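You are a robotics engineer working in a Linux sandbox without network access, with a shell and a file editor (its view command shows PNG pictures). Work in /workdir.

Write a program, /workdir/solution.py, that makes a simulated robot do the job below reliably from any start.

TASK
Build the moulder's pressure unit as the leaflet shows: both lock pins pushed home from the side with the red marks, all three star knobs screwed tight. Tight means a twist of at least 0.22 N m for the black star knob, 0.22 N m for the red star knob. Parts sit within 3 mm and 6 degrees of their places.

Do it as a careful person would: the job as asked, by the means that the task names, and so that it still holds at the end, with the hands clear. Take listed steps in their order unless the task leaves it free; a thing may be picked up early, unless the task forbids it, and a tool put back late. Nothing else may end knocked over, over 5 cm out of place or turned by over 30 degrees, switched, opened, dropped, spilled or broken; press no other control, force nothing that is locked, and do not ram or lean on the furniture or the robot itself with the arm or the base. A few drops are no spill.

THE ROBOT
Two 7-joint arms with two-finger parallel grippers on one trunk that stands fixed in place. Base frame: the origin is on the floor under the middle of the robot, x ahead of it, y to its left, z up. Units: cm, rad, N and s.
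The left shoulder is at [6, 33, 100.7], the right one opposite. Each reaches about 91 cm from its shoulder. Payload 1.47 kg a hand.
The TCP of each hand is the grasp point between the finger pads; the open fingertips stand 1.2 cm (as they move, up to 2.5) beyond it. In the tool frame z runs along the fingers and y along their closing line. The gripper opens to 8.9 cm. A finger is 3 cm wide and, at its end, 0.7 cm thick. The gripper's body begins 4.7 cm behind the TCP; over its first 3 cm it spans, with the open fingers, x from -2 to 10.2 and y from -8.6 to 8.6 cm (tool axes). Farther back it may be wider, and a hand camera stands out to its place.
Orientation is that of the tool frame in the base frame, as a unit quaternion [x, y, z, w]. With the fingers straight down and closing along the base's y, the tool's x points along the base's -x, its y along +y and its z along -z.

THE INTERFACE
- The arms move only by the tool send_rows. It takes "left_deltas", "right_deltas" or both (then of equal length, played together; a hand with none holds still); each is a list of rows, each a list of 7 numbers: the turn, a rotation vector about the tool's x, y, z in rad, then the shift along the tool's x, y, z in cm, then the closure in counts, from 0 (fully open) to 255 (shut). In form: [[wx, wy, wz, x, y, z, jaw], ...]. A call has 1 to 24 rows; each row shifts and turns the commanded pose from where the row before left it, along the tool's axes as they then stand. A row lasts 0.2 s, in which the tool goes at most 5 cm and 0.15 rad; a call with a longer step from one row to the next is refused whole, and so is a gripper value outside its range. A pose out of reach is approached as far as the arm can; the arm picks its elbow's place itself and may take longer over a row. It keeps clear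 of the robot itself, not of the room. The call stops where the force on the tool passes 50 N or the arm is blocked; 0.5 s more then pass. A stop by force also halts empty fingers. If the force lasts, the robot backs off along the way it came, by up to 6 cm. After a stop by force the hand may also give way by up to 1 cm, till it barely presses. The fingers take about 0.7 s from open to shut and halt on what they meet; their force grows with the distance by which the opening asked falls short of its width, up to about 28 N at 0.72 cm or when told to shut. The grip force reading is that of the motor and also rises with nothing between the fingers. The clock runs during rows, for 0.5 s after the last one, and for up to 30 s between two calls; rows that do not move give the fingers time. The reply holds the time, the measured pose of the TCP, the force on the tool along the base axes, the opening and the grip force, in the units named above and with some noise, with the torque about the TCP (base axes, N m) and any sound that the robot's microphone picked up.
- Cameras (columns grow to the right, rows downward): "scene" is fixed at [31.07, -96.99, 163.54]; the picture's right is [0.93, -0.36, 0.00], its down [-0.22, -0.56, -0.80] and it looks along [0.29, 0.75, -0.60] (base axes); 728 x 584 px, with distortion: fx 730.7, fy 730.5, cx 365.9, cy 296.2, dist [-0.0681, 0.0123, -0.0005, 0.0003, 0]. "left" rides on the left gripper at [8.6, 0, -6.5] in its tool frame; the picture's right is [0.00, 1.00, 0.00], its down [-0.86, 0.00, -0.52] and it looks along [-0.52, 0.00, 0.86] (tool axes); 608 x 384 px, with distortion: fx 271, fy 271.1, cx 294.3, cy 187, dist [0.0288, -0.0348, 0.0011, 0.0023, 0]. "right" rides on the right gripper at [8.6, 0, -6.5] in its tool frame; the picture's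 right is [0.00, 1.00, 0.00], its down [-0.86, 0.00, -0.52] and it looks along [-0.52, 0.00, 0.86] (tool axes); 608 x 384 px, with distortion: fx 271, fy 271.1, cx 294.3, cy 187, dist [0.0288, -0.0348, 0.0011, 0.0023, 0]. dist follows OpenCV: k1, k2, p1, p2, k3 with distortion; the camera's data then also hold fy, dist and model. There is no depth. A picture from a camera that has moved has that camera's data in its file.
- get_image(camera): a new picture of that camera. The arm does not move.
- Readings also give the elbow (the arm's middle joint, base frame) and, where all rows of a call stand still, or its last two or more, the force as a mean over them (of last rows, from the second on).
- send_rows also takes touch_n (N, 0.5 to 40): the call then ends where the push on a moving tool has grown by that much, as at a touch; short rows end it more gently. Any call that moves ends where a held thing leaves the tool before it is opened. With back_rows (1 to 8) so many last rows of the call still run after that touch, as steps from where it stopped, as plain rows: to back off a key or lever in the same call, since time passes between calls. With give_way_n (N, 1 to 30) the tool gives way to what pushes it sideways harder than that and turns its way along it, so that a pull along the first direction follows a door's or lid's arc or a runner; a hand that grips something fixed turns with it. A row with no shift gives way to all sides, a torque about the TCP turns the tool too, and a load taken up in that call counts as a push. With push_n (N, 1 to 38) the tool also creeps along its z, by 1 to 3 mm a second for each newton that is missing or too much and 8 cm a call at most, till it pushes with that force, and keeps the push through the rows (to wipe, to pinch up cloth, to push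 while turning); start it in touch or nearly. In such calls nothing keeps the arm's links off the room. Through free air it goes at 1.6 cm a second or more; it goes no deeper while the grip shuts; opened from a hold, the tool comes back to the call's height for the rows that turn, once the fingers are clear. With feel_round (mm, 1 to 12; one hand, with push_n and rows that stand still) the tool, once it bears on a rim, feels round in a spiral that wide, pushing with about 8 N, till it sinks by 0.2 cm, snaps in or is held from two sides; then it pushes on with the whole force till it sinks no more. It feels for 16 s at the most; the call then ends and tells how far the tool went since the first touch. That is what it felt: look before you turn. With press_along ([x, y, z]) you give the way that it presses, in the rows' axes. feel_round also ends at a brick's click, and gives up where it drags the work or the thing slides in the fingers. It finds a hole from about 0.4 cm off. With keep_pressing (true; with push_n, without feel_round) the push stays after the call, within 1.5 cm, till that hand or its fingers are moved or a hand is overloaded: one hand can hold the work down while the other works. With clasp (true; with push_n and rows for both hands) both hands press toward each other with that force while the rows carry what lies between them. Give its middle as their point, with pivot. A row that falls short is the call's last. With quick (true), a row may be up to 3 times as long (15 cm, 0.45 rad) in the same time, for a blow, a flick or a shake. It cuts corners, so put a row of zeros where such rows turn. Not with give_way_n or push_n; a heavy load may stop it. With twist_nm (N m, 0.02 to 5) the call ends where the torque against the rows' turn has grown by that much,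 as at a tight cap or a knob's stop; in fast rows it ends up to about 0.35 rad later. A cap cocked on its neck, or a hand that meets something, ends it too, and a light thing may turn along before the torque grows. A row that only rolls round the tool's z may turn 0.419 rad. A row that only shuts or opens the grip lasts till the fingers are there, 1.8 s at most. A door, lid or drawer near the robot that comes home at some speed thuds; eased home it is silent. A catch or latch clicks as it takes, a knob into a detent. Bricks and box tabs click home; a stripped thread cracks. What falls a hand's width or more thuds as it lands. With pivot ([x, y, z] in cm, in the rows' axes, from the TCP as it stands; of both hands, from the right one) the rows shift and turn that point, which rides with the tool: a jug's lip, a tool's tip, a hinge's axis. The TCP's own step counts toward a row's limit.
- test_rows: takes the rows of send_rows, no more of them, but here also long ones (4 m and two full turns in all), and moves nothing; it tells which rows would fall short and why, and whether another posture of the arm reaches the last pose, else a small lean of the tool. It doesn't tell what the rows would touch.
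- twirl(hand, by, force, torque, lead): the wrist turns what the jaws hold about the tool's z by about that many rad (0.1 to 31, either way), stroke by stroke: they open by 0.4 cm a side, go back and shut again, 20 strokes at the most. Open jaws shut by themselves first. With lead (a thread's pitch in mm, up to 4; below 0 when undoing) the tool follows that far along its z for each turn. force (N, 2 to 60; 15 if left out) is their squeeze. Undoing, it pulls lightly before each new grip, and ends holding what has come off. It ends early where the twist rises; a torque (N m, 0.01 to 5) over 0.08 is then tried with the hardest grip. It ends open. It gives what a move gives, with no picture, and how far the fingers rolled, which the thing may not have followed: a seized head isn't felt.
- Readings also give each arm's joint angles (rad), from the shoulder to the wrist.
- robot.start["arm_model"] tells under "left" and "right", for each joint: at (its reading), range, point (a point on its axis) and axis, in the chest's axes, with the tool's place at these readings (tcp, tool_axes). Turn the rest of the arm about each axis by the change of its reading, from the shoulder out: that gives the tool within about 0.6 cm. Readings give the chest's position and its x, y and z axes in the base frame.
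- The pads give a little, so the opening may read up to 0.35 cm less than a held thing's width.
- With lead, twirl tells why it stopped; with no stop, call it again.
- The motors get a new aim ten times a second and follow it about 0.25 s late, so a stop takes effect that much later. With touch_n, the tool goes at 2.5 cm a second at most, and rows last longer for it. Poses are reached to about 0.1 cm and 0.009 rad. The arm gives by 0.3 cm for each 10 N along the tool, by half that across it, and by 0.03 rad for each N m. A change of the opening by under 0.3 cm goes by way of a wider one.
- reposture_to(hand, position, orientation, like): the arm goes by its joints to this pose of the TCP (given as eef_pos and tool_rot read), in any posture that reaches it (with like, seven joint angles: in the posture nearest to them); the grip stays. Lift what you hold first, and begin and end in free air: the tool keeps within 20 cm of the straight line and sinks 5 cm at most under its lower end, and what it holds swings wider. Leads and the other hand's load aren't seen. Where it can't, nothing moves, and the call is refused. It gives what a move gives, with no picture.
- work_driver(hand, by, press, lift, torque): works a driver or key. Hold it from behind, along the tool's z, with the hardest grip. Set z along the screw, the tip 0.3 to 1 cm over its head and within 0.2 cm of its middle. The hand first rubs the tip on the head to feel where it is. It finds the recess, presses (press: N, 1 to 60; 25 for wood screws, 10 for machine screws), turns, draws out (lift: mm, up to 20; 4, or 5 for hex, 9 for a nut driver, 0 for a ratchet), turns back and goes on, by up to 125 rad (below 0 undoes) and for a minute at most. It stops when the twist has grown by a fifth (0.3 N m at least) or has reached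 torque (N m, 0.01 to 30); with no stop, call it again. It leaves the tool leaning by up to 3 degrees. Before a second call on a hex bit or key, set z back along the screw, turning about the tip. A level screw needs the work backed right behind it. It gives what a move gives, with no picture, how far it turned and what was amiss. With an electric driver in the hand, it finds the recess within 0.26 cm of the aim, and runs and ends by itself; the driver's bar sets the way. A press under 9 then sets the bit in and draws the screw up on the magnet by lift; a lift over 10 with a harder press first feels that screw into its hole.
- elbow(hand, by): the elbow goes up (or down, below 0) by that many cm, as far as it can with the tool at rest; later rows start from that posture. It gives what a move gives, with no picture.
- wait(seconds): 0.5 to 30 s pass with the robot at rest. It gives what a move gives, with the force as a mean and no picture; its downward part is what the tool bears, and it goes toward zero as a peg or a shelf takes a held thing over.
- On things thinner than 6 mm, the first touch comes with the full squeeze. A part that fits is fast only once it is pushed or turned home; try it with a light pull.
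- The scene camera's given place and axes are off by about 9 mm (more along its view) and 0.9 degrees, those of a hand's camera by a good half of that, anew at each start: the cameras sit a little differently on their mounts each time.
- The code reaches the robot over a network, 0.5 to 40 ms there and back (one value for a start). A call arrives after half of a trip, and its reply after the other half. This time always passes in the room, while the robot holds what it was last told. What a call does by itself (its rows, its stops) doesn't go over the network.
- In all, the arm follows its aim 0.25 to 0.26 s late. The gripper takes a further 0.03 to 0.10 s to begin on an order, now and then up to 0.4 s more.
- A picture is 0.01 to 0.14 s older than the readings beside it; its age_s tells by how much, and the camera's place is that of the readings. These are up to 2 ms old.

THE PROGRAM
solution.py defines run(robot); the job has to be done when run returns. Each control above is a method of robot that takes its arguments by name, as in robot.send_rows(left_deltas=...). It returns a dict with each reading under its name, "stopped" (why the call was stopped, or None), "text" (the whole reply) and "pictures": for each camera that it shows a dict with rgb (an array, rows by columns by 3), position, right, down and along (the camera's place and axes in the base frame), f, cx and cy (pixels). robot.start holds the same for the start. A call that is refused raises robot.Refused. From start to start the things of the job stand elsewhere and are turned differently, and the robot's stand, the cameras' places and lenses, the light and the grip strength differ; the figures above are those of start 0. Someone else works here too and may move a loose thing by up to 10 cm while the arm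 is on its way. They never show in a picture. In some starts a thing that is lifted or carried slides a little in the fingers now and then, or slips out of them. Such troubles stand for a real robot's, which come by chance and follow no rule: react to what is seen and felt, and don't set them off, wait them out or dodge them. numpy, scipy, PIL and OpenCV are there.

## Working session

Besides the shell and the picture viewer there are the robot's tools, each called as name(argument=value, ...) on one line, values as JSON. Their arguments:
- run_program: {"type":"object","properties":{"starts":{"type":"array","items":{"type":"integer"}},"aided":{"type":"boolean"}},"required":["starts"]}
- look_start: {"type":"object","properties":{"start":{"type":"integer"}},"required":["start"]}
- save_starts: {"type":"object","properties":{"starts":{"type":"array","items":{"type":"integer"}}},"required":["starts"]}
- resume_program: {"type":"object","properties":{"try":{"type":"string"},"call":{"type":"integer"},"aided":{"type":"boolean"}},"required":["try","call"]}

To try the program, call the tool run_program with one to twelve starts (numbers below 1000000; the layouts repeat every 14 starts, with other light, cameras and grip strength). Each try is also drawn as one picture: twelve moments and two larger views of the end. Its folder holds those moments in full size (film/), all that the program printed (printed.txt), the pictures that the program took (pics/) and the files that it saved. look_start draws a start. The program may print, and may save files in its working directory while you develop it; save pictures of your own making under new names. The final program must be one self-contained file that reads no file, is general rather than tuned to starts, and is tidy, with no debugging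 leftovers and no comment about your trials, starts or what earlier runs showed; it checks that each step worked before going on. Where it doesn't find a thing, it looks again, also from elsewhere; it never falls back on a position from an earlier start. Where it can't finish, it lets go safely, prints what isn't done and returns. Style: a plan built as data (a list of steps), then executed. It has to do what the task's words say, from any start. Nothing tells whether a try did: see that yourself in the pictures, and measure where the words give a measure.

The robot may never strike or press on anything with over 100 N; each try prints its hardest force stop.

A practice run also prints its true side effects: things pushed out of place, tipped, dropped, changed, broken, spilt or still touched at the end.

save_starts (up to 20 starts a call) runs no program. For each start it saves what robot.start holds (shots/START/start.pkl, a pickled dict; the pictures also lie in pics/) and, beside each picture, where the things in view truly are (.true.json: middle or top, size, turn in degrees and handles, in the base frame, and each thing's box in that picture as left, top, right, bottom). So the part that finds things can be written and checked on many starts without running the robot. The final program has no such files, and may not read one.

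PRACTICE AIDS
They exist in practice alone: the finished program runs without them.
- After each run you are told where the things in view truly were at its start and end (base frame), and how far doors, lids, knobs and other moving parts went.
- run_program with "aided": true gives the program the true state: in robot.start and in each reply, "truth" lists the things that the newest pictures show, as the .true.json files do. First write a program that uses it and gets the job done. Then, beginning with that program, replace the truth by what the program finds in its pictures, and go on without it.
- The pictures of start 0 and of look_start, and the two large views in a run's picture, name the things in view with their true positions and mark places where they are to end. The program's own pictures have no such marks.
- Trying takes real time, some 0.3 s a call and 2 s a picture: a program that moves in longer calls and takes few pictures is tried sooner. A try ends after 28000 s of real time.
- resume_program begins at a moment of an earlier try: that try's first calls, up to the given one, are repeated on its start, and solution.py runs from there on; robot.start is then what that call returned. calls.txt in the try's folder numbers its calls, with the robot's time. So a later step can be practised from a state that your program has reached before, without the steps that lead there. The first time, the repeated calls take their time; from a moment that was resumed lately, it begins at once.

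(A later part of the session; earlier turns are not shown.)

```bash
cd /workdir && cat src/a_geom.py src/b_shape.py src/c_parts.py
```

```text
import functools
import itertools
from dataclasses import dataclass, field

import cv2
import numpy as np
from scipy import ndimage
from scipy.spatial import KDTree
from scipy.spatial.transform import Rotation

# ---------------------------------------------------------------- geometry

X, Y, Z = np.eye(3)


def unit(v):
    v = np.asarray(v, float)
    return v / np.maximum(np.linalg.norm(v, axis=-1, keepdims=True), 1e-12)


def pose(position=(0, 0, 0), rotation=None):
    T = np.eye(4)
    T[:3, 3] = position
    if rotation is not None:
        T[:3, :3] = rotation
    return T


def shift(x=0.0, y=0.0, z=0.0):
    return pose((x, y, z))


def rotation(vector):
    return Rotation.from_rotvec(vector).as_matrix()


def turn(axis, degrees):
    return pose(rotation=rotation(unit(axis) * np.radians(degrees)))


def rotation_vector(R):
    return Rotation.from_matrix(R).as_rotvec()


def inverse(T):
    out = np.zeros_like(T)
    out[..., :3, :3] = np.swapaxes(T[..., :3, :3], -1, -2)
    out[..., :3, 3] = -np.einsum("...ij,...j->...i", out[..., :3, :3], T[..., :3, 3])
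    out[..., 3, 3] = 1
    return out


def apply(T, points):
    return np.asarray(points, float) @ T[:3, :3].T + T[:3, 3]


def apply_each(poses, points):
    return points @ poses[:, :3, :3].transpose(0, 2, 1) + poses[:, None, :3, 3]


def moved(T, offset):
    return pose(offset) @ T


def nudge(step):
    """The pose of a small step: a rotation vector, then a shift."""
    return pose(step[3:], rotation(step[:3]))


def step_of(T):
    return np.r_[rotation_vector(T[:3, :3]), T[:3, 3]]


def frame(position, z, y):
    """The pose with the given z axis whose y axis is nearest to y."""
    z = unit(z)
    x = unit(np.cross(y, z))
    return pose(position, np.column_stack([x, np.cross(z, x), z]))


def angle_between(a, b):
    return np.degrees(np.arccos(np.clip(np.sum(unit(a) * unit(b), axis=-1), -1, 1)))


def heading(degrees):
    return np.array([np.cos(np.radians(degrees)), np.sin(np.radians(degrees)), 0.0])


def yaw_of(T):
    return np.degrees(np.arctan2(T[1, 0], T[0, 0]))


def gap(A, B):
    """Distance (cm) and angle (degrees) between two poses."""
    step = step_of(inverse(A) @ B)
    return np.linalg.norm(step[3:]), np.degrees(np.linalg.norm(step[:3]))


def blend(A, B, share):
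    R = A[:3, :3] @ rotation(share * rotation_vector(A[:3, :3].T @ B[:3, :3]))
    return pose(A[:3, 3] + share * (B[:3, 3] - A[:3, 3]), R)


def skew(v):
    return np.cross(np.eye(3), v)


# ---------------------------------------------------------------- shapes


class Shape:
    """A rigid thing made of boxes and upright cylinders, with the edges that a picture shows of it."""

    def __init__(self, spacing=0.4):
        self.spacing = spacing
        self.centres, self.halves = np.zeros((0, 3)), np.zeros((0, 3))
        self.round = np.zeros(0, bool)
        self.colours, self.brush = [], None
        self.edge_points, self.edge_ways = np.zeros((0, 3)), np.zeros((0, 3))
        self.edge_trust = np.zeros(0)
        self.barrels = []

    def count(self, length):
        return max(2, int(length / self.spacing + 0.513))

    def paint(self, colour):
        self.brush = colour
        return self

    def solid(self, size, z0, z1, at=(0, 0), is_round=False):
        self.centres = np.vstack([self.centres, [*at, (z0 + z1) / 2]])
        self.halves = np.vstack([self.halves, [size[0] / 2, size[1] / 2, (z1 - z0) / 2]])
        self.round = np.append(self.round, is_round)
        self.colours.append(self.brush)
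        self.low, self.high = (self.centres - self.halves).min(0), (self.centres + self.halves).max(0)
        self.middle, self.radius = (self.low + self.high) / 2, np.linalg.norm(self.high - self.low) / 2
        return self

    def edge(self, points, ways, trust):
        if trust:
            self.edge_points = np.vstack([self.edge_points, points])
            self.edge_ways = np.vstack([self.edge_ways, np.broadcast_to(unit(ways), points.shape)])
            self.edge_trust = np.r_[self.edge_trust, np.full(len(points), trust)]
        return self

    def line(self, a, b, trust=1.0):
        a, b = np.array(a, float), np.array(b, float)
        n = self.count(np.linalg.norm(b - a))
        return self.edge(a + np.outer((np.arange(n) + 1) / (n + 1), b - a), b - a, trust)

    def outline(self, size, z, at=(0, 0), trust=1.0):
        corners = np.array([[1, 1], [-1, 1], [-1, -1], [1, -1]]) * np.array(size) / 2 + at
        for a, b in zip(corners, np.roll(corners, 1, axis=0)):
            self.line([*a, z], [*b, z], trust)
        return self

    def ring(self, diameter, z, at=(0, 0), trust=1.0, lobes=0, depth=0.0):
        n = max(16, self.count(np.pi * diameter)) if not lobes else 8 * lobes

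        def point(a):
            radius = diameter / 2 - depth * (1 - np.cos(lobes * a)) / 2
            return np.column_stack([at[0] + radius * np.cos(a), at[1] + radius * np.sin(a), np.full(n, z)])

        angles = np.arange(n) * 2 * np.pi / n
        return self.edge(point(angles), point(angles + 0.01) - point(angles - 0.01), trust)

    def box(self, size, z0, z1, at=(0, 0), trust=(0.5, 1.0, 1.0)):
        """trust: how clearly its lower, upright and upper edges show."""
        self.solid(size, z0, z1, at)
        self.outline(size, z0, at, trust[0]).outline(size, z1, at, trust[2])
        for signs in itertools.product((-0.5, 0.5), repeat=2):
            corner = np.array(at) + np.array(signs) * size
            self.line([*corner, z0], [*corner, z1], trust[1])
        return self

    def cylinder(self, diameter, z0, z1, at=(0, 0), trust=(0.5, 1.0, 1.0)):
        self.solid((diameter, diameter), z0, z1, at, True)
        self.ring(diameter, z0, at, trust[0]).ring(diameter, z1, at, trust[2])
        if trust[1]:
            self.barrels.append((np.array(at, float), diameter / 2, z0, z1, trust[1]))
        return self

    def edges_from(self, eye):
        """Points, ways and trust of all edges, with the outlines of round solids as seen from eye."""
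        points, ways, trust = [self.edge_points], [self.edge_ways], [self.edge_trust]
        for at, radius, z0, z1, weight in self.barrels:
            offset = eye[:2] - at
            distance = np.linalg.norm(offset)
            if distance > 1.05 * radius:
                n = self.count(z1 - z0)
                heights = z0 + (z1 - z0) * (np.arange(n) + 1) / (n + 1)
                for side in (-1, 1):
                    a = np.arctan2(offset[1], offset[0]) + side * np.arccos(radius / distance)
                    points.append(np.column_stack([np.tile(at + radius * np.array([np.cos(a), np.sin(a)]), (n, 1)), heights]))
                    ways.append(np.tile(Z, (n, 1)))
                    trust.append(np.full(n, weight))
        return np.vstack(points), np.vstack(ways), np.concatenate(trust)

    def entry(self, eye, targets, grow=0.0):
        """For each solid and each ray from eye (0) to a target (1): where the ray enters, or infinity."""
        ray = (targets - eye)[None]
        ray = np.where(np.abs(ray) < 1e-9, 1e-9, ray)
        start = (eye - self.centres)[:, None]
        half = np.maximum(self.halves + grow, 1e-3)[:, None]
        a, b = (-half - start) / ray, (half - start) / ray
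        near, far = np.minimum(a, b).max(-1), np.maximum(a, b).min(-1)
        if self.round.any():
            flat, base = ray[..., :2], start[self.round][..., :2]
            aa, bb = (flat ** 2).sum(-1), (flat * base).sum(-1)
            square = bb ** 2 - aa * ((base ** 2).sum(-1) - half[self.round][..., 0] ** 2)
            root = np.sqrt(np.maximum(square, 0))
            near[self.round] = np.where(square > 0, np.maximum(near[self.round], (-bb - root) / aa), np.inf)
            far[self.round] = np.minimum(far[self.round], (root - bb) / aa)
        return np.where((near < far) & (near > 0), near, np.inf)

    def hides(self, eye, targets, grow=0.0):
        return (self.entry(eye, targets, grow) < 1).any(0)

    def distance(self, points):
        """Signed distance of points (..., 3) from the shape."""
        nearest = np.full(points.shape[:-1], np.inf)
        for centre, half, is_round in zip(self.centres, self.halves, self.round):
            d = np.abs(points - centre)
            if is_round:
                d = np.stack([np.hypot(d[..., 0], d[..., 1]) - half[0], d[..., 2] - half[2]], -1)
            else:
                d = d - half
            nearest = np.minimum(nearest, np.sqrt((np.maximum(d, 0) ** 2).sum(-1)) + np.minimum(d.max(-1), 0))
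        return nearest

    def skin(self, spacing):
        """Points all over the shape's surface."""
        found = []
        for centre, half, is_round in zip(self.centres, self.halves, self.round):
            grid = np.stack(np.meshgrid(*[np.linspace(-1, 1, int(2 * h / spacing) + 2) for h in half]), -1).reshape(-1, 3)
            grid = grid[np.abs(grid).max(1) == 1]
            if is_round:
                grid[:, :2] = unit(grid[:, :2]) * np.abs(grid[:, :2]).max(1, keepdims=True)
            found.append(centre + grid * half)
        found = np.vstack(found)
        return found[self.distance(found) > -0.02]

# ---------------------------------------------------------------- the parts (cm, origin under their middle)

TABLE_TOP, BOARD_TOP = 74.0, 75.0
SEATED = 0.28
BED_TOP, SOCKET_TOP, SOCKET_FACE, SOCKET_X, PIN_HEIGHT = 1.3, 4.0, 1.75, 10.0, 2.65
DOWEL_X, DOWEL_Y, DOWEL_TOP = 5.95, 4.5, 2.8
SHOULDER, UPRIGHT_TOP = 7.5, 10.5
PLATE_HEIGHT, BOSS_TOP, PLATE_TOP = 2.9, 3.55, 8.4
PIN_HEAD, PIN_LENGTH = 1.23, 5.4
SLEEVE_LENGTH, BAR_THICKNESS, WASHER_THICKNESS = 2.28, 1.0, 0.5
KNOB_HUB, KNOB_TOP, KNOB_LEAD_IN, KNOB_THREAD, PITCH = 1.35, 2.6, 0.75, 0.75, 0.125
UPRIGHT_STANDS, PIN_CRADLES, WASHER_PEGS = ((19, -10), (25.5, -10)), ((31.5, -8), (36.5, -8)), ((20, 11), (26.5, 11))


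def board_shape():
    s = Shape(1.5).paint("blue").box((80, 33), -1, 0, trust=(0, 0, 1))
    for spot in UPRIGHT_STANDS:
        s.solid((3.0, 3.8), 0, 1.0, spot)
    for spot in PIN_CRADLES:
        s.solid((1.3, 3.0), 0, 1.2, spot)
    for spot in WASHER_PEGS:
        s.solid((1.6, 1.6), 0, 0.7, spot, True).solid((0.6, 0.6), 0, 1.3, spot, True)
    for x in (-6.0, 6.0):
        s.solid((0.8, 4.0), 0, 1.0, (x, 12))
    return s


def pad_shape():
    return Shape(0.5).paint("beige").box((9.97, 15.05), 0, 1.48, trust=(0, 0, 1.5))


def bed_shape():
    s = pad_shape().paint("grey").solid((24, 14.97), 0, BED_TOP)
    for side in (-1, 1):
        corners = [(5 * side, -7.485), (12 * side, -7.485), (12 * side, 7.485), (5 * side, 7.485)]
        for a, b in zip(corners, corners[1:]):
            s.line((*a, BED_TOP), (*b, BED_TOP), 0.4)
        s.paint("red").box((3.42, 1.79), 1.0, 1.34, (9.52 * side, -6.14), (0, 0, 1.5))
        s.paint(None).box((2.69, 2 * SOCKET_FACE), BED_TOP, SOCKET_TOP, (SOCKET_X * side, 0), (0.3, 0.5, 0.5))
        for y in (-DOWEL_Y, DOWEL_Y):
            s.cylinder(0.68, BED_TOP, DOWEL_TOP, (DOWEL_X * side, y), (0, 0.5, 0))
    return s


def upright_shape():
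    s = Shape().paint("steel").cylinder(0.8, SHOULDER, UPRIGHT_TOP, trust=(0, 0.7, 0.3))
    return s.paint("slate").box((1.8, 2.6), 0, SHOULDER, trust=(0.3, 1, 1))


def pin_shape():
    s = Shape(0.25).paint("orange").cylinder(1.4, 0, PIN_HEAD, trust=(1, 1, 1))
    return s.paint("steel").cylinder(0.56, PIN_HEAD, PIN_LENGTH - 0.1, trust=(0, 0.7, 0.3))


def guide_shape():
    s = Shape().paint("green").box((1.6, 13), 0, 2.18)
    for y, z in itertools.product((-DOWEL_Y, DOWEL_Y), (0, 2.18)):
        s.ring(0.82, z, (0, y))
    return s


def plate_shape():
    s = Shape().paint("white").box((13.6, 11), 0.66, 1.75, trust=(1, 1, 1)).box((10.3, 11), 0, 0.66, trust=(0.5, 0.5, 0))
    s.paint(None).cylinder(4.5, 1.7, 1.84, trust=(0, 0, 1)).cylinder(2.37, 1.75, BOSS_TOP, trust=(0, 0.7, 0.5))
    return s.cylinder(0.75, BOSS_TOP, PLATE_TOP, trust=(0, 0.7, 0.3))


def sleeve_shape():
    s = Shape(0.25).paint("brass").cylinder(1.8, 0, SLEEVE_LENGTH, trust=(0.8, 1, 0.8))
    return s.ring(0.84, 0, trust=0.5).ring(0.84, SLEEVE_LENGTH, trust=0.5)


def bar_shape():
    s = Shape(0.5).paint("silver").box((24, 3.23), 0, BAR_THICKNESS)
    for x, z in itertools.product((-SOCKET_X, 0, SOCKET_X), (0, BAR_THICKNESS)):
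        s.ring(0.88, z, (x, 0))
    return s


def washer_shape():
    return Shape(0.25).paint("white").cylinder(2.6, 0, WASHER_THICKNESS).ring(0.87, 0).ring(0.87, WASHER_THICKNESS)


def knob_shape(colour):
    s = Shape(0.25).paint(colour).solid((3.4, 3.4), KNOB_HUB, KNOB_TOP, is_round=True)
    for lobe in range(7):
        s.cylinder(0.9, KNOB_HUB, KNOB_TOP, 1.69 * heading(lobe * 360 / 7)[:2], (0, 0.5, 0))
    s.ring(4.3, KNOB_TOP, lobes=7, depth=0.42).ring(4.3, KNOB_HUB, trust=0.6, lobes=7, depth=0.42)
    s.cylinder(2.0, 0, KNOB_HUB, trust=(0.7, 0.7, 0)).ring(1.3, 0, trust=1.5)
    return s.paint("steel").cylinder(1.6, KNOB_TOP - 0.1, 2.75, trust=(0, 0, 1.5))


@dataclass(eq=False)
class Kind:
    """A kind of thing.

    rests: the ways it can lie, the handiest first, as (tilt, lift above the ground, yaws till it looks alike).
    alike: the turns after which it serves the same. holders: its poses in the board's holders.
    spins: turns about its axis to try when its edges are matched. leans: how it may be set down on an edge.
    """
    name: str
    shape: Shape
    count: int
    rests: list
    alike: np.ndarray
    holders: tuple = ()
    spins: tuple = (0,)
    leans: tuple = (0,)

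    def __post_init__(self):
        self.colour = self.shape.colours[0]
        self.skin = self.shape.skin(0.6 if self.shape.radius < 20 else 4.0)
        self.round = len(self.alike) > 4

    def nearest_like(self, T, other):
        """Of the poses that serve as well as T, the one nearest to the other."""
        poses = T @ self.alike
        best = poses[np.einsum("nij,ij->n", poses[:, :3, :3], other[:3, :3]).argmax()]
        return frame(best[:3, 3], best[:3, 2], other[:3, 1]) if self.round else best

    def misfit(self, T, other):
        """How far apart (cm, degrees) two poses of it are in effect."""
        middle = pose(self.shape.middle * Z)
        return gap(self.nearest_like(T, other) @ middle, other @ middle)

    def lying(self, rest):
        """Its pose at rest on the ground, over the origin."""
        tilt, lift, _ = rest
        return moved(tilt, -apply(tilt, self.shape.centres[0]) * [1, 1, 0] + (lift - apply(tilt, self.skin)[:, 2].min()) * Z)


def turns(count):
    return np.array([turn(Z, 360 * k / count) for k in range(count)])


FLAT, OVER = np.eye(4), turn(Y, 180)
KNOB_RESTS = [(FLAT, 0, 1), (turn(Y, 51), 0.15, 360), (turn(Y, 90), 0, 360), (OVER, 0, 1)]
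BOARD = Kind("board", board_shape(), 1, [(FLAT, 0, 180)], turns(1))
PAD = Kind("pad", pad_shape(), 1, [(FLAT, 0, 180)], turns(2))
BED = Kind("bed", bed_shape(), 1, [(FLAT, 0, 360)], turns(1))
UPRIGHT = Kind("upright", upright_shape(), 2, [(FLAT, 0, 180), (turn(Y, 90), 0, 360), (turn(X, 90), 0, 360)], turns(2),
               tuple(shift(*spot) for spot in UPRIGHT_STANDS))
PIN = Kind("lock pin", pin_shape(), 2, [(turn(Y, 96), 0, 360), (FLAT, 0, 1)], turns(24),
           tuple(shift(x, y - 3.27, 1.3) @ turn(X, -90) for x, y in PIN_CRADLES))
GUIDE = Kind("side guide", guide_shape(), 2, [(FLAT, 0, 180), (turn(Y, 90), 0, 180)], turns(2))
PLATE = Kind("pressure plate", plate_shape(), 1, [(FLAT, 0, 180)], turns(2))
SLEEVE = Kind("gap sleeve", sleeve_shape(), 1, [(FLAT, 0, 1), (turn(Y, 90), 0, 180)],
              np.vstack([turns(24), turns(24) @ shift(z=SLEEVE_LENGTH) @ OVER]))
BAR = Kind("bridge bar", bar_shape(), 1, [(FLAT, 0, 180)], turns(2), (shift(0, 12, 1.0),), leans=(0, 14, -14))
WASHER = Kind("washer", washer_shape(), 2, [(FLAT, 0, 1)], turns(24), tuple(shift(*spot, 0.7) for spot in WASHER_PEGS))
BLACK_KNOB = Kind("black star knob", knob_shape("black"), 2, KNOB_RESTS, turns(24), spins=(0, 17, 34))
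RED_KNOB = Kind("red star knob", knob_shape("red"), 1, KNOB_RESTS, turns(24), spins=(0, 17, 34))
PARTS = (PLATE, BAR, GUIDE, UPRIGHT, PIN, RED_KNOB, BLACK_KNOB, WASHER, SLEEVE)


@dataclass(eq=False)
class Seat:
    """A place for a kind of part on a host. It goes in by depth along a way, and is let go so far short of home,
    leaning so many degrees about its x."""
    kind: Kind
    host: Kind
    home: np.ndarray
    depth: float
    short: float = 0.0
    way: np.ndarray = field(default_factory=lambda: -Z)
    lean: float = 0.0

    @property
    def let_go(self):
        rise = self.kind.shape.high[1] * abs(np.sin(np.radians(self.lean)))
        return moved(self.home @ turn(X, self.lean), -(self.short + rise) * self.way)

    @property
    def stays(self):
        """How far out the part stays when it is let go: it drops home unless the way is level."""
        return 0.0 if self.way[2] else self.short

    def drawn_out(self, out):
        return moved(self.home, -out * self.way)

    def standing_out(self, T):
        """How far a part at pose T on the host stands out of the seat; None if it is not in line with it."""
        out = (self.home - self.kind.nearest_like(T, self.home))[:3, 3] @ self.way
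        distance, angle = self.kind.misfit(T, self.drawn_out(out))
        return out if distance < SEATED and angle < max(5, 15 / self.kind.shape.radius) else None
```

```bash
cd /workdir && cat src/d_arm.py src/e_vision.py
```

```text
# ---------------------------------------------------------------- arms

FULL_OPENING = 8.9
SHUT = 255


class Trouble(Exception):
    """A step did not go as meant."""


def tip_reach(opening):
    """How far the fingertips stand beyond the TCP."""
    return np.sqrt(5.5 ** 2 - (np.minimum(opening, FULL_OPENING) / 2 - 0.9) ** 2) - 3.0


def jaw_for(opening):
    return float(np.interp(opening, [0, 0.57, 1.18, 2.61, 4.67, 6.78, FULL_OPENING], [SHUT, 240, 220, 180, 120, 60, 0]))


def finger_shape(opening):
    """The fingers and their links, in the tool's frame."""
    s, tip, half = Shape(), tip_reach(opening), opening / 2
    knee_y, knee_z = np.interp(opening, [0, FULL_OPENING], [6.1, 8.7]), np.interp(opening, [0, FULL_OPENING], [-4.9, -7.8])
    spans = [(3.0, half, half + 0.75, tip), (3.0, half, half + 1.6, tip - 1.7)]
    for share in (0.33, 0.66, 1.0):
        spans.append((3.6, half, half + 1.6 + share * (knee_y - half - 1.6), tip - 3.6 + share * (knee_z - tip + 4.6)))
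    for (width, inner, outer, end), side in itertools.product(spans, (-1, 1)):
        s.solid((width, outer - inner), end - 3.5, end, (0, side * (inner + outer) / 2))
    return s


def housing_shape():
    """The gripper's body with its camera, and the wrist, in the tool's frame."""
    s = Shape().solid((4.0, 10.2), -7.7, -4.7).solid((7.4, 10.2), -11, -7.7).solid((2.3, 3.8), -13.6, -9.4, (-4.55, 0))
    s.solid((3.9, 6.0), -10, -4.7, (8.45, 0)).solid((4.0, 3.0), -13, -8.5, (5.5, 0))
    return s.solid((9, 9), -24, -11, is_round=True).solid((13, 13), -36, -24, is_round=True)


def leaning(position, towards, tilt):
    """A tool pose with the camera towards a heading and the fingers leaning that way from straight down."""
    a = np.radians(tilt)
    return frame(position, np.sin(a) * heading(towards) - np.cos(a) * Z, heading(towards - 90))


class Link:
    """The robot together with its latest readings."""

    def __init__(self, robot):
        self.robot = robot
        self.readings = dict(robot.start)

    def call(self, control, **arguments):
        try:
            reply = getattr(self.robot, control)(**arguments)
        except self.robot.Refused as refusal:
            raise Trouble(f"{control} was refused: {refusal}") from refusal
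        self.readings.update(reply)
        return reply


class Arm:
    def __init__(self, link, side):
        self.link, self.side = link, side
        self.sign = 1 if side == "left" else -1
        model, chest = link.readings["arm_model"][side], np.array(link.readings["chest position"])
        self.zero = np.array(model["at"])
        self.low, self.high = (np.array(model["range"]) + [0.12, -0.12]).T
        self.low[3] = 0.55
        self.points, self.axes = np.array(model["point"]) + chest, unit(model["axis"])
        self.home = pose(np.array(model["tcp"]) + chest, Rotation.from_matrix(np.array(model["tool_axes"]).T).as_matrix())
        self.shoulder = self.points[0]
        self.span = np.linalg.norm(self.forward(self.low)[1][0, 5] - self.shoulder)
        wrist = apply(inverse(self.home), self.points[5])
        self.wrist_aside, self.wrist_back = np.hypot(*wrist[:2]), -wrist[2]
        self.aim = self.tool
        self.jaw = jaw_for(self.opening)
        self.camera = Body(None, CAMERA, self)
        self.board_colours = []
        self.held, self.held_width = None, 0.0
        self.rest = leaning((42, 44 * self.sign, 104), 0, 10)

    def reading(self, name):
        return np.array(self.link.readings[f"{self.side}_{name}"], float)

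    @property
    def tool(self):
        return pose(self.reading("eef_pos"), Rotation.from_quat(self.reading("tool_rot")).as_matrix())

    @property
    def opening(self):
        return float(self.reading("opening"))

    @property
    def joints(self):
        return self.reading("joint angles")

    def pose_in(self, view=None):
        return view.tool if view is not None and view.arm is self else self.tool

    def bearing(self, position):
        return np.degrees(np.arctan2(position[1] - self.shoulder[1], position[0] - self.shoulder[0]))

    def spare_reach(self, tools):
        """How much farther the arm could stretch at each tool pose."""
        x, y, z = np.einsum("nij,ni->jn", tools[:, :3, :3], self.shoulder - tools[:, :3, 3])
        return self.span - np.hypot(np.hypot(x, y) - self.wrist_aside, z + self.wrist_back)

    def forward(self, joints):
        """Tool poses, and the points and axes of the joints, for rows of joint angles."""
        change = np.atleast_2d(joints) - self.zero
        T = np.tile(np.eye(4), (len(change), 1, 1))
        points, axes = np.empty((2, len(change), 7, 3))
        for j, (point, axis) in enumerate(zip(self.points, self.axes)):
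            points[:, j], axes[:, j] = T[:, :3, :3] @ point + T[:, :3, 3], T[:, :3, :3] @ axis
            K, angle = skew(axis), change[:, j, None, None]
            T[:, :3, :3] = T[:, :3, :3] @ (np.eye(3) + np.sin(angle) * K + (1 - np.cos(angle)) * K @ K)
            T[:, :3, 3] = points[:, j] - T[:, :3, :3] @ point
        return T @ self.home, points, axes

    def elbow_up(self, tools):
        """Rough joint angles for tool poses."""
        wrist = tools[:, :3, 3] - 12 * tools[:, :3, 2] - self.shoulder
        joints = np.tile([0, 0.4, 0, 1.4, 0, 1.3, 0], (len(tools), 1))
        joints[:, 0] = np.arctan2(wrist[:, 1], wrist[:, 0]) * self.axes[0, 2]
        T, _, axes = self.forward(joints)
        swing = unit(np.cross(tools[:, :3, 2], T[:, :3, 2])) * np.radians(angle_between(tools[:, :3, 2], T[:, :3, 2]))[:, None]
        wanted = Rotation.from_rotvec(swing).apply(tools[:, :3, 0])
        joints[:, 6] = np.arctan2((np.cross(T[:, :3, 0], wanted) * axes[:, 6]).sum(1), (T[:, :3, 0] * wanted).sum(1))
        return joints

    def solve(self, tools, like=None):
        """Joint angles for tool poses, like the given ones or with the elbow up; and whether each pose is reached."""
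        tools = np.reshape(tools, (-1, 4, 4))
        joints = self.elbow_up(tools) if like is None else np.tile(like, (len(tools), 1))
        miss, busy = np.zeros(len(tools)), np.arange(len(tools))
        for _ in range(30):
            joints = np.clip(joints, self.low, self.high)
            T, points, axes = self.forward(joints[busy])
            error = np.hstack([20 * rotation_vector(tools[busy, :3, :3] @ T[:, :3, :3].transpose(0, 2, 1)),
                               tools[busy, :3, 3] - T[:, :3, 3]])
            J = np.concatenate([20 * axes, np.cross(axes, T[:, None, :3, 3] - points)], 2)
            urge = (J @ error[..., None])[..., 0]
            J[((joints[busy] <= self.low) & (urge < 0)) | ((joints[busy] >= self.high) & (urge > 0))] = 0
            step = (J @ np.linalg.solve(J.transpose(0, 2, 1) @ J + 3 * np.eye(6), error[..., None]))[..., 0]
            joints[busy] += step / np.maximum(1, np.abs(step).max(1, keepdims=True) / 0.4)
            miss[busy] = np.linalg.norm(error, axis=1)
            busy = busy[miss[busy] > 0.02]
            if not len(busy):
                break
        return np.clip(joints, self.low, self.high), miss < 0.05

    def send(self, steps, **options):
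        """Play rows made of these steps; returns why the robot stopped early, or None."""
        for first in range(0, len(steps), 24):
            batch = steps[first:first + 24]
            reply = self.link.call("send_rows", **{f"{self.side}_deltas": [[*map(float, step), self.jaw] for step in batch]}, **options)
            for step in batch:
                self.aim = self.aim @ nudge(step)
            if reply["stopped"] or gap(self.aim, self.tool)[0] > 1.5:
                self.aim = self.tool
                return reply["stopped"] or "the hand fell short"
        return None

    def follow(self, *targets, pace=3.0, **options):
        """Go along straight lines through the targets, by pace cm a row."""
        steps, here = [], self.aim
        for target in targets:
            distance, angle = gap(here, target)
            count = int(max(1, np.ceil(distance / pace), np.ceil(angle / 7.5)))
            way = [blend(here, target, k / count) for k in range(count + 1)]
            steps += [step_of(inverse(a) @ b) for a, b in zip(way, way[1:])]
            here = target
        return self.send(steps, **options)

    def move(self, *targets, **options):
        stopped = self.follow(*targets, **options)
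        if stopped:
            raise Trouble(f"the {self.side} hand was stopped: {stopped}")

    def creep(self, *targets, pace=0.5, touch=6.0):
        """Go gently through the targets, making up for the joints' lag; returns whether the hand met something."""
        lag = self.aim @ inverse(self.tool)
        return self.follow(*[lag @ target for target in targets], pace=pace, touch_n=touch) is not None

    def roll(self, angle, pace, advance=0.0, **options):
        """Turn about the tool's z and advance along it; returns why the robot stopped early, or None."""
        count = int(np.ceil(abs(angle) / pace))
        return self.send([np.array([0, 0, angle, 0, 0, advance]) / count] * count, **options)

    def roll_back(self, target):
        """Go to a pose that differs from the present one by less than a turn backward about the tool's z."""
        angle = (np.radians(yaw_of(inverse(self.aim) @ target)) - 0.3) % (2 * np.pi) - 2 * np.pi + 0.3
        self.roll(angle, 0.4)
        self.move(target)

    def twist(self):
        """The torque about the vertical on the hand at rest."""
        self.link.call("wait", seconds=0.5)
        return self.reading("moment")[2]

    def swing(self, target, joints):
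        """Go by the joints to the target, in the given posture; by rows along the same path if that is refused."""
        try:
            reply = self.link.call("reposture_to", hand=self.side, position=target[:3, 3].tolist(), like=joints.tolist(),
                                   orientation=Rotation.from_matrix(target[:3, :3]).as_quat().tolist())
        except Trouble:
            return self.move(*self.forward(np.linspace(self.joints, joints, 13)[1:-1])[0], target)
        self.aim = self.tool if reply["stopped"] else target
        if reply["stopped"] or gap(self.tool, target)[0] > 1.5:
            raise Trouble(f"the {self.side} arm did not get through: {reply['stopped']}")

    def set_opening(self, opening):
        if self.jaw != jaw_for(opening):
            self.jaw = jaw_for(opening)
            self.send([np.zeros(6)])

    def look(self):
        self.link.call("wait", seconds=0.5)
        return View(self.link.call("get_image", camera=self.side)["pictures"][self.side], self)

# ---------------------------------------------------------------- seeing

CAMERA = frame((8.6, 0, -6.46), (-0.516, 0, 0.8565), (-1, 0, 0))

# Bounds of log(red / green), log(blue / green) and log(brightness), with the board scaled to BOARD_RGB.
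BOARD_RGB = np.array([73.0, 100.0, 135.0])
COLOURS = {
    "blue": [(-0.36, -0.23), (0.24, 0.34), (4.0, 5.0)],
    "wood": [(0.12, 0.26), (-0.42, -0.2), (4.1, 5.2)],
    "beige": [(-0.01, 0.06), (-0.11, -0.06), (5.0, 5.4)],
    "grey": [(-0.08, 0.0), (0.01, 0.08), (4.4, 4.95)],
    "white": [(-0.05, 0.03), (-0.03, 0.03), (5.2, 6.0)],
    "silver": [(-0.13, -0.01), (0.03, 0.16), (4.75, 5.5)],
    "slate": [(-0.2, 0.0), (0.02, 0.2), (4.1, 5.1)],
    "steel": [(-0.08, 0.05), (-0.04, 0.07), (4.7, 6.0)],
    "black": [(-0.12, 0.08), (-0.06, 0.14), (2.0, 4.45)],
    "green": [(-1.5, -0.35), (-0.8, -0.15), (3.0, 5.2)],
    "red": [(0.5, 2.0), (-0.25, 0.2), (3.4, 5.1)],
    "orange": [(0.38, 0.7), (-1.6, -0.42), (3.9, 5.1)],
    "brass": [(-0.15, 0.38), (-2.0, -0.47), (3.0, 5.4)],
}


class Body:
    """A thing with a pose, in the room or on the body or hand that carries it."""

    def __init__(self, kind, local, parent=None):
        self.kind, self.local, self.parent = kind, local, parent

    def pose_in(self, view=None):
        return self.local if self.parent is None else self.parent.pose_in(view) @ self.local

    def rides_on(self, other):
        return self is other or isinstance(self.parent, Body) and self.parent.rides_on(other)

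    def attach(self, parent):
        place = self.pose_in()
        self.parent, self.local = parent, place if parent is None else inverse(parent.pose_in()) @ place

    def slack(self, degrees, cm, about=None):
        """How far the pose may be off: turns about and shifts along the axes of a frame (else the room's)."""
        place = self.pose_in()
        T = inverse(place) @ (pose(place[:3, 3]) if about is None else about)
        R = T[:3, :3]
        return np.block([[R, np.zeros((3, 3))], [skew(T[:3, 3]) @ R, R]]) * np.r_[np.radians(degrees), cm]


def joined(*slacks):
    return np.linalg.cholesky(sum(slack @ slack.T for slack in slacks) + 1e-12 * np.eye(6))


def passing(shape, T, eye, ways):
    """The rays from eye that come near a shape at pose T."""
    offset = apply(T, shape.middle) - eye
    return np.flatnonzero(offset @ offset - (ways @ offset) ** 2 < (shape.radius + 0.2) ** 2)


class View:
    """A picture from a hand's camera, with the lens's distortion taken out."""

    def __init__(self, picture, arm):
        self.arm = arm
        axes = Rotation.from_matrix(np.column_stack([picture["right"], picture["down"], picture["along"]])).as_matrix()
        self.tool = pose(arm.tool[:3, 3], axes @ CAMERA[:3, :3].T)
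        self.focal = np.array([picture["f"], picture.get("fy", picture["f"])])
        self.centre = np.array([picture["cx"], picture["cy"]])
        self.size = np.array(picture["rgb"].shape[1::-1])
        matrix = np.vstack([np.column_stack([np.diag(self.focal), self.centre]), Z])
        maps = cv2.initUndistortRectifyMap(matrix, np.array(picture.get("dist", np.zeros(5)), float), None, matrix,
                                           tuple(map(int, self.size)), cv2.CV_32FC1)
        smooth = cv2.GaussianBlur(picture["rgb"].astype(np.float32), (0, 0), 0.6)
        self.image = np.maximum(cv2.remap(smooth, *maps, cv2.INTER_LANCZOS4, borderMode=cv2.BORDER_REPLICATE), 0)
        self.fingers = finger_shape(arm.opening)
        self.maps = {}
        coarse = self.image[::4, ::4].reshape(-1, 3)
        bluish = coarse[(coarse[:, 2] > 1.3 * coarse[:, 0]) & (coarse[:, 2] > 1.12 * coarse[:, 1]) & (coarse[:, 2] > 60)]
        if len(bluish) > 0.08 * len(coarse):
            arm.board_colours.append(np.median(bluish, axis=0))

    @property
    def camera(self):
        return self.arm.camera.pose_in(self)

    def project(self, points, border=0):
        """Pixels and depths of points (n, 3) in the room, and which of them lie in the picture."""
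        back = inverse(self.camera)
        seen = back[:3, :3] @ points.T + back[:3, 3:]
        column, row = pixels = seen[:2] / np.maximum(seen[2], 0.1) * self.focal[:, None] + self.centre[:, None]
        inside = (np.minimum(column, row) >= border) & (column <= self.size[0] - 1 - border) & (row <= self.size[1] - 1 - border)
        return pixels.T, seen[2], inside & (seen[2] > 2)

    def likeness(self, colour):
        """For each pixel, from 0 to 1: how well it has the colour."""
        if not self.maps:
            gain = BOARD_RGB / np.median(self.arm.board_colours or [BOARD_RGB], axis=0)
            red, green, blue = cv2.split(np.log(self.image * gain.astype(np.float32) + 8))
            self.maps[None] = red - green, blue - green, (red + green + blue) / 3
        if colour not in self.maps:
            self.maps[colour] = np.exp(-sum(((np.clip(value, *bounds) - value) / soft) ** 2 for value, bounds, soft
                                            in zip(self.maps[None], COLOURS[colour], (0.04, 0.04, 0.15))))
        return self.maps[colour]

    def meet(self, targets, bodies, own=None):
        """Where the ray to each target (1) first meets the fingers or the bodies, or infinity."""
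        eye = self.camera[:3, 3]
        first, ways = np.full(len(targets), np.inf), unit(targets - eye)
        things = [(self.fingers, self.tool, 0.1)] + [(b.kind.shape, b.pose_in(self), -0.03 if b is own else 0.06) for b in bodies]
        for shape, T, grow in things:
            near = passing(shape, T, eye, ways)
            if len(near):
                back = inverse(T)
                first[near] = np.minimum(first[near], shape.entry(apply(back, eye), apply(back, targets[near]), grow).min(0))
        return first

    def depths(self, bodies):
        """For every fourth pixel: the depth of the fingers or the bodies."""
        grid = np.stack(np.meshgrid(*[np.arange(1.5, n + 1.5, 4) for n in self.size]), -1)
        flat = (grid.reshape(-1, 2) - self.centre) / self.focal
        return self.meet(apply(self.camera, np.column_stack([flat, np.ones(len(flat))])), bodies).reshape(grid.shape[:2])

    def edges(self, body, bodies):
        """The body's edges that show: points in the room, pixels, normals in the picture, trust, and the
        change of each edge's place (pixels along its normal) with a shift of its point."""
        T, camera = body.pose_in(self), self.camera
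        points, ways, trust = body.kind.shape.edges_from(apply(inverse(T), camera[:3, 3]))
        points, ways = apply(T, points), ways @ T[:3, :3].T
        pixels, depth, keep = self.project(points, 5)
        keep[keep] = self.meet(points[keep], {body, *bodies}, body) > 1
        pixels, depth = pixels[keep], depth[keep]
        flow = (camera[:3, :2] * self.focal - camera[:3, 2:3] * (pixels - self.centre)[:, None]) / depth[:, None, None]
        normals = unit(np.einsum("ni,nij->nj", ways[keep], flow))[:, ::-1] * [-1, 1]
        return points[keep], pixels, normals, trust[keep], np.einsum("nij,nj->ni", flow, normals)

    def contrast(self, pixels, normals, reach):
        """The strength of edges across each normal, every half pixel out to reach on both sides."""
        steps = np.arange(-reach - 1, reach + 1.1, 0.5)
        line = pixels[:, None] + steps[:, None] * normals[:, None]
        along = (normals[:, ::-1] * [1, -1])[:, None]
        colours = sum(cv2.remap(self.image, (line + k * along).astype(np.float32), None, cv2.INTER_CUBIC,
                                borderMode=cv2.BORDER_REPLICATE) for k in (-1, 0, 1)) / 3
        return np.linalg.norm(colours[:, 2:] - colours[:, :-2], axis=-1)


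def nearest_edges(contrast, reach):
    """Offset (pixels) and strength of the likeliest edge in each row of contrast."""
    steps = np.arange(-reach, reach + 0.1, 0.5)
    before, here, after = contrast[:, :-2], contrast[:, 1:-1], contrast[:, 2:]
    merit = (here >= after) * (here > before) * np.sqrt(here) * np.exp(-(steps / reach) ** 2)
    pick = np.arange(len(merit)), merit.argmax(1)
    offsets = steps[pick[1]] + 0.25 * (before[pick] - after[pick]) / np.minimum(before[pick] - 2 * here[pick] + after[pick], -1e-6)
    found = merit.max(1) > 0
    return np.where(found, offsets, reach), here[pick] * found


def best_jump(J, trust, contrast, reach, state):
    """The step, tried at random, that brings the most edges onto contrast."""
    merit = ndimage.gaussian_filter1d(contrast / (contrast + 20), 1.0, axis=1)
    merit -= merit.mean(1, keepdims=True)
    merit[:, [0, -1]] = 0
    spread = np.linalg.cholesky(np.linalg.inv(np.eye(len(state)) + 8 * J.T @ J / (len(J) * reach ** 2)))
    random, best = np.random.default_rng(0), np.zeros(len(state))
    for size in (1.0, 0.7, 0.4, 0.2):
        trials = best + size * random.normal(size=(300, len(state))) @ spread.T
        trials[0] = best
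        columns = np.clip(np.rint(2 * (trials @ J.T + reach) + 1).astype(int), 0, merit.shape[1] - 1)
        best = trials[np.argmax(merit[np.arange(len(J)), columns] @ trust - 0.5 * ((trials + state) ** 2).sum(1))]
    return best


def fit(views, seen, slacks, bodies=(), jumps=(), reaches=(3, 2, 1.5, 1.5)):
    """Move the bodies (or cameras) in slacks till the edges of the seen bodies lie on those in the views."""
    expected, state = [body.local for body in slacks], np.zeros(6 * len(slacks))
    for stage, reach in enumerate((*jumps, *reaches)):
        rows, trusts, contrasts = [], [], []
        for view, body in itertools.product(views, seen):
            points, pixels, normals, trust, gradient = view.edges(body, bodies)
            if len(points) < 5:
                continue
            J = np.zeros((len(points), len(state)))
            for k, (free, slack) in enumerate(slacks.items()):
                sign = body.rides_on(free) - (free is view.arm.camera)
                if sign:
                    T = free.pose_in(view)
                    local = gradient @ T[:3, :3]
                    J[:, 6 * k:6 * k + 6] = sign * np.hstack([np.cross(apply(inverse(T), points), local), local]) @ slack
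            rows.append(J)
            trusts.append(trust)
            contrasts.append(view.contrast(pixels, normals, reach))
        if not rows:
            return
        J, trust, contrast = np.vstack(rows), np.concatenate(trusts), np.vstack(contrasts)
        if stage < len(jumps):
            state += best_jump(J, trust, contrast, reach, state)
        else:
            offsets, strength = nearest_edges(contrast, reach)
            weights = trust ** 2 * np.clip((strength - 3) / 15, 0, 1) / (1 + (offsets / (0.6 * reach)) ** 2) ** 2
            state += np.linalg.solve(J.T @ (J * weights[:, None]) + np.eye(len(state)), J.T @ (weights * offsets) - state)
        for k, (free, slack) in enumerate(slacks.items()):
            free.local = expected[k] @ nudge(slack @ state[6 * k:6 * k + 6])


def edge_support(views, seen, bodies):
    """The share of the seen bodies' edges that the views confirm, and how many edges they show."""
    confirmed = shown = 0.0
    for view, body in itertools.product(views, seen):
        _, pixels, normals, trust, _ = view.edges(body, bodies)
        if len(trust) >= 5:
            offsets, strength = nearest_edges(view.contrast(pixels, normals, 2), 2)
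            confirmed += trust ** 2 @ (np.clip(strength / 12, 0, 1) * np.exp(-offsets ** 2))
            shown += trust @ trust
    return confirmed / max(shown, 8), shown


def spread_out(points, count):
    """So many of the points, each as far as can be from those before it."""
    picked, apart = [], np.linalg.norm(points - points.mean(0), axis=1)
    for _ in range(count):
        picked.append(points[apart.argmax()])
        distance = np.linalg.norm(points - picked[-1], axis=1)
        apart = distance if len(picked) == 1 else np.minimum(apart, distance)
    return np.array(picked)


class Probes:
    """Points in a thing that show its colours from above, and points round it that do not."""

    def __init__(self, shape, up):
        random = np.random.default_rng(0)
        above = frame(shape.middle, up, up[[1, 2, 0]] * [1, -1, 1] + 0.01)
        eyes = apply(above, [[24, 0, 60], [-24, 0, 60], [0, 24, 60], [0, -24, 60]])
        margin = 0.3 + 0.025 * shape.radius
        colours, self.groups = np.array(shape.colours), []
        for colour in dict.fromkeys(c for c in shape.colours if c):
            pick = random.choice(np.flatnonzero(colours == colour), 800)
            points = shape.centres[pick] + np.maximum(shape.halves[pick] - 0.6 * margin, 0.05) * random.uniform(-1, 1, (800, 3))
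            points = points[shape.distance(points) < -0.6 * np.minimum(margin, shape.halves[pick].min(1))]
            for eye in eyes:
                points = points[colours[shape.entry(eye, points).argmin(0)] == colour]
            if len(points) > 20:
                self.groups.append((colour, spread_out(points, 12 if self.groups else 32), 1.0 if self.groups else 2.0))
        points = shape.middle + ((shape.high - shape.low) / 2 + 1.6 * margin) * random.uniform(-1, 1, (4000, 3))
        points = points[shape.distance(points) < 1.6 * margin]
        self.around = spread_out(points[~shape.hides(shape.middle + 900 * up, points - 20 * up, margin)], 32)

    def rate(self, sights, poses, most=32):
        """How well the colours agree with the thing lying at each of the poses, up to 1."""
        def share(colour, points, **options):
            return sights.share(colour, apply_each(poses, points[:most]), **options)

        inside = np.average([share(colour, points) for colour, points, _ in self.groups], 0, [weight for *_, weight in self.groups])
        return inside * (1 - 0.8 * share(self.groups[0][0], self.around, on_known=1))


class Sights:
    """Views, with what the known bodies hide in them."""

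    def __init__(self, views, bodies):
        self.views, self.depths = views, [view.depths(bodies) for view in views]

    def share(self, colour, points, on_known=0.5):
        """For each row of points (n, m, 3): their mean likeness to the colour (None: to known ground), as far as
        they show. The colour counts less where a known body may be its cause."""
        flat = points.reshape(-1, 3)
        agree, count = np.zeros((2, len(flat)))
        for view, limit in zip(self.views, self.depths):
            pixels, depth, inside = view.project(flat)
            column, row = (pixels[inside] + 0.5).astype(int).T
            known = limit[row // 4, column // 4]
            shown = depth[inside] < np.minimum(known, 45)
            if colour:
                agree[inside] += shown * view.likeness(colour)[row, column] * np.where(known < 45, on_known, 1)
            else:
                agree[inside] += shown * np.maximum(known < 45, (view.likeness("blue") + view.likeness("wood"))[row, column])
            count[inside] += shown
        agree, count = agree.reshape(points.shape[:2]), count.reshape(points.shape[:2])
        return (agree / np.maximum(count, 1)).sum(1) / np.maximum((count > 0).sum(1), 0.7 * points.shape[1])
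```

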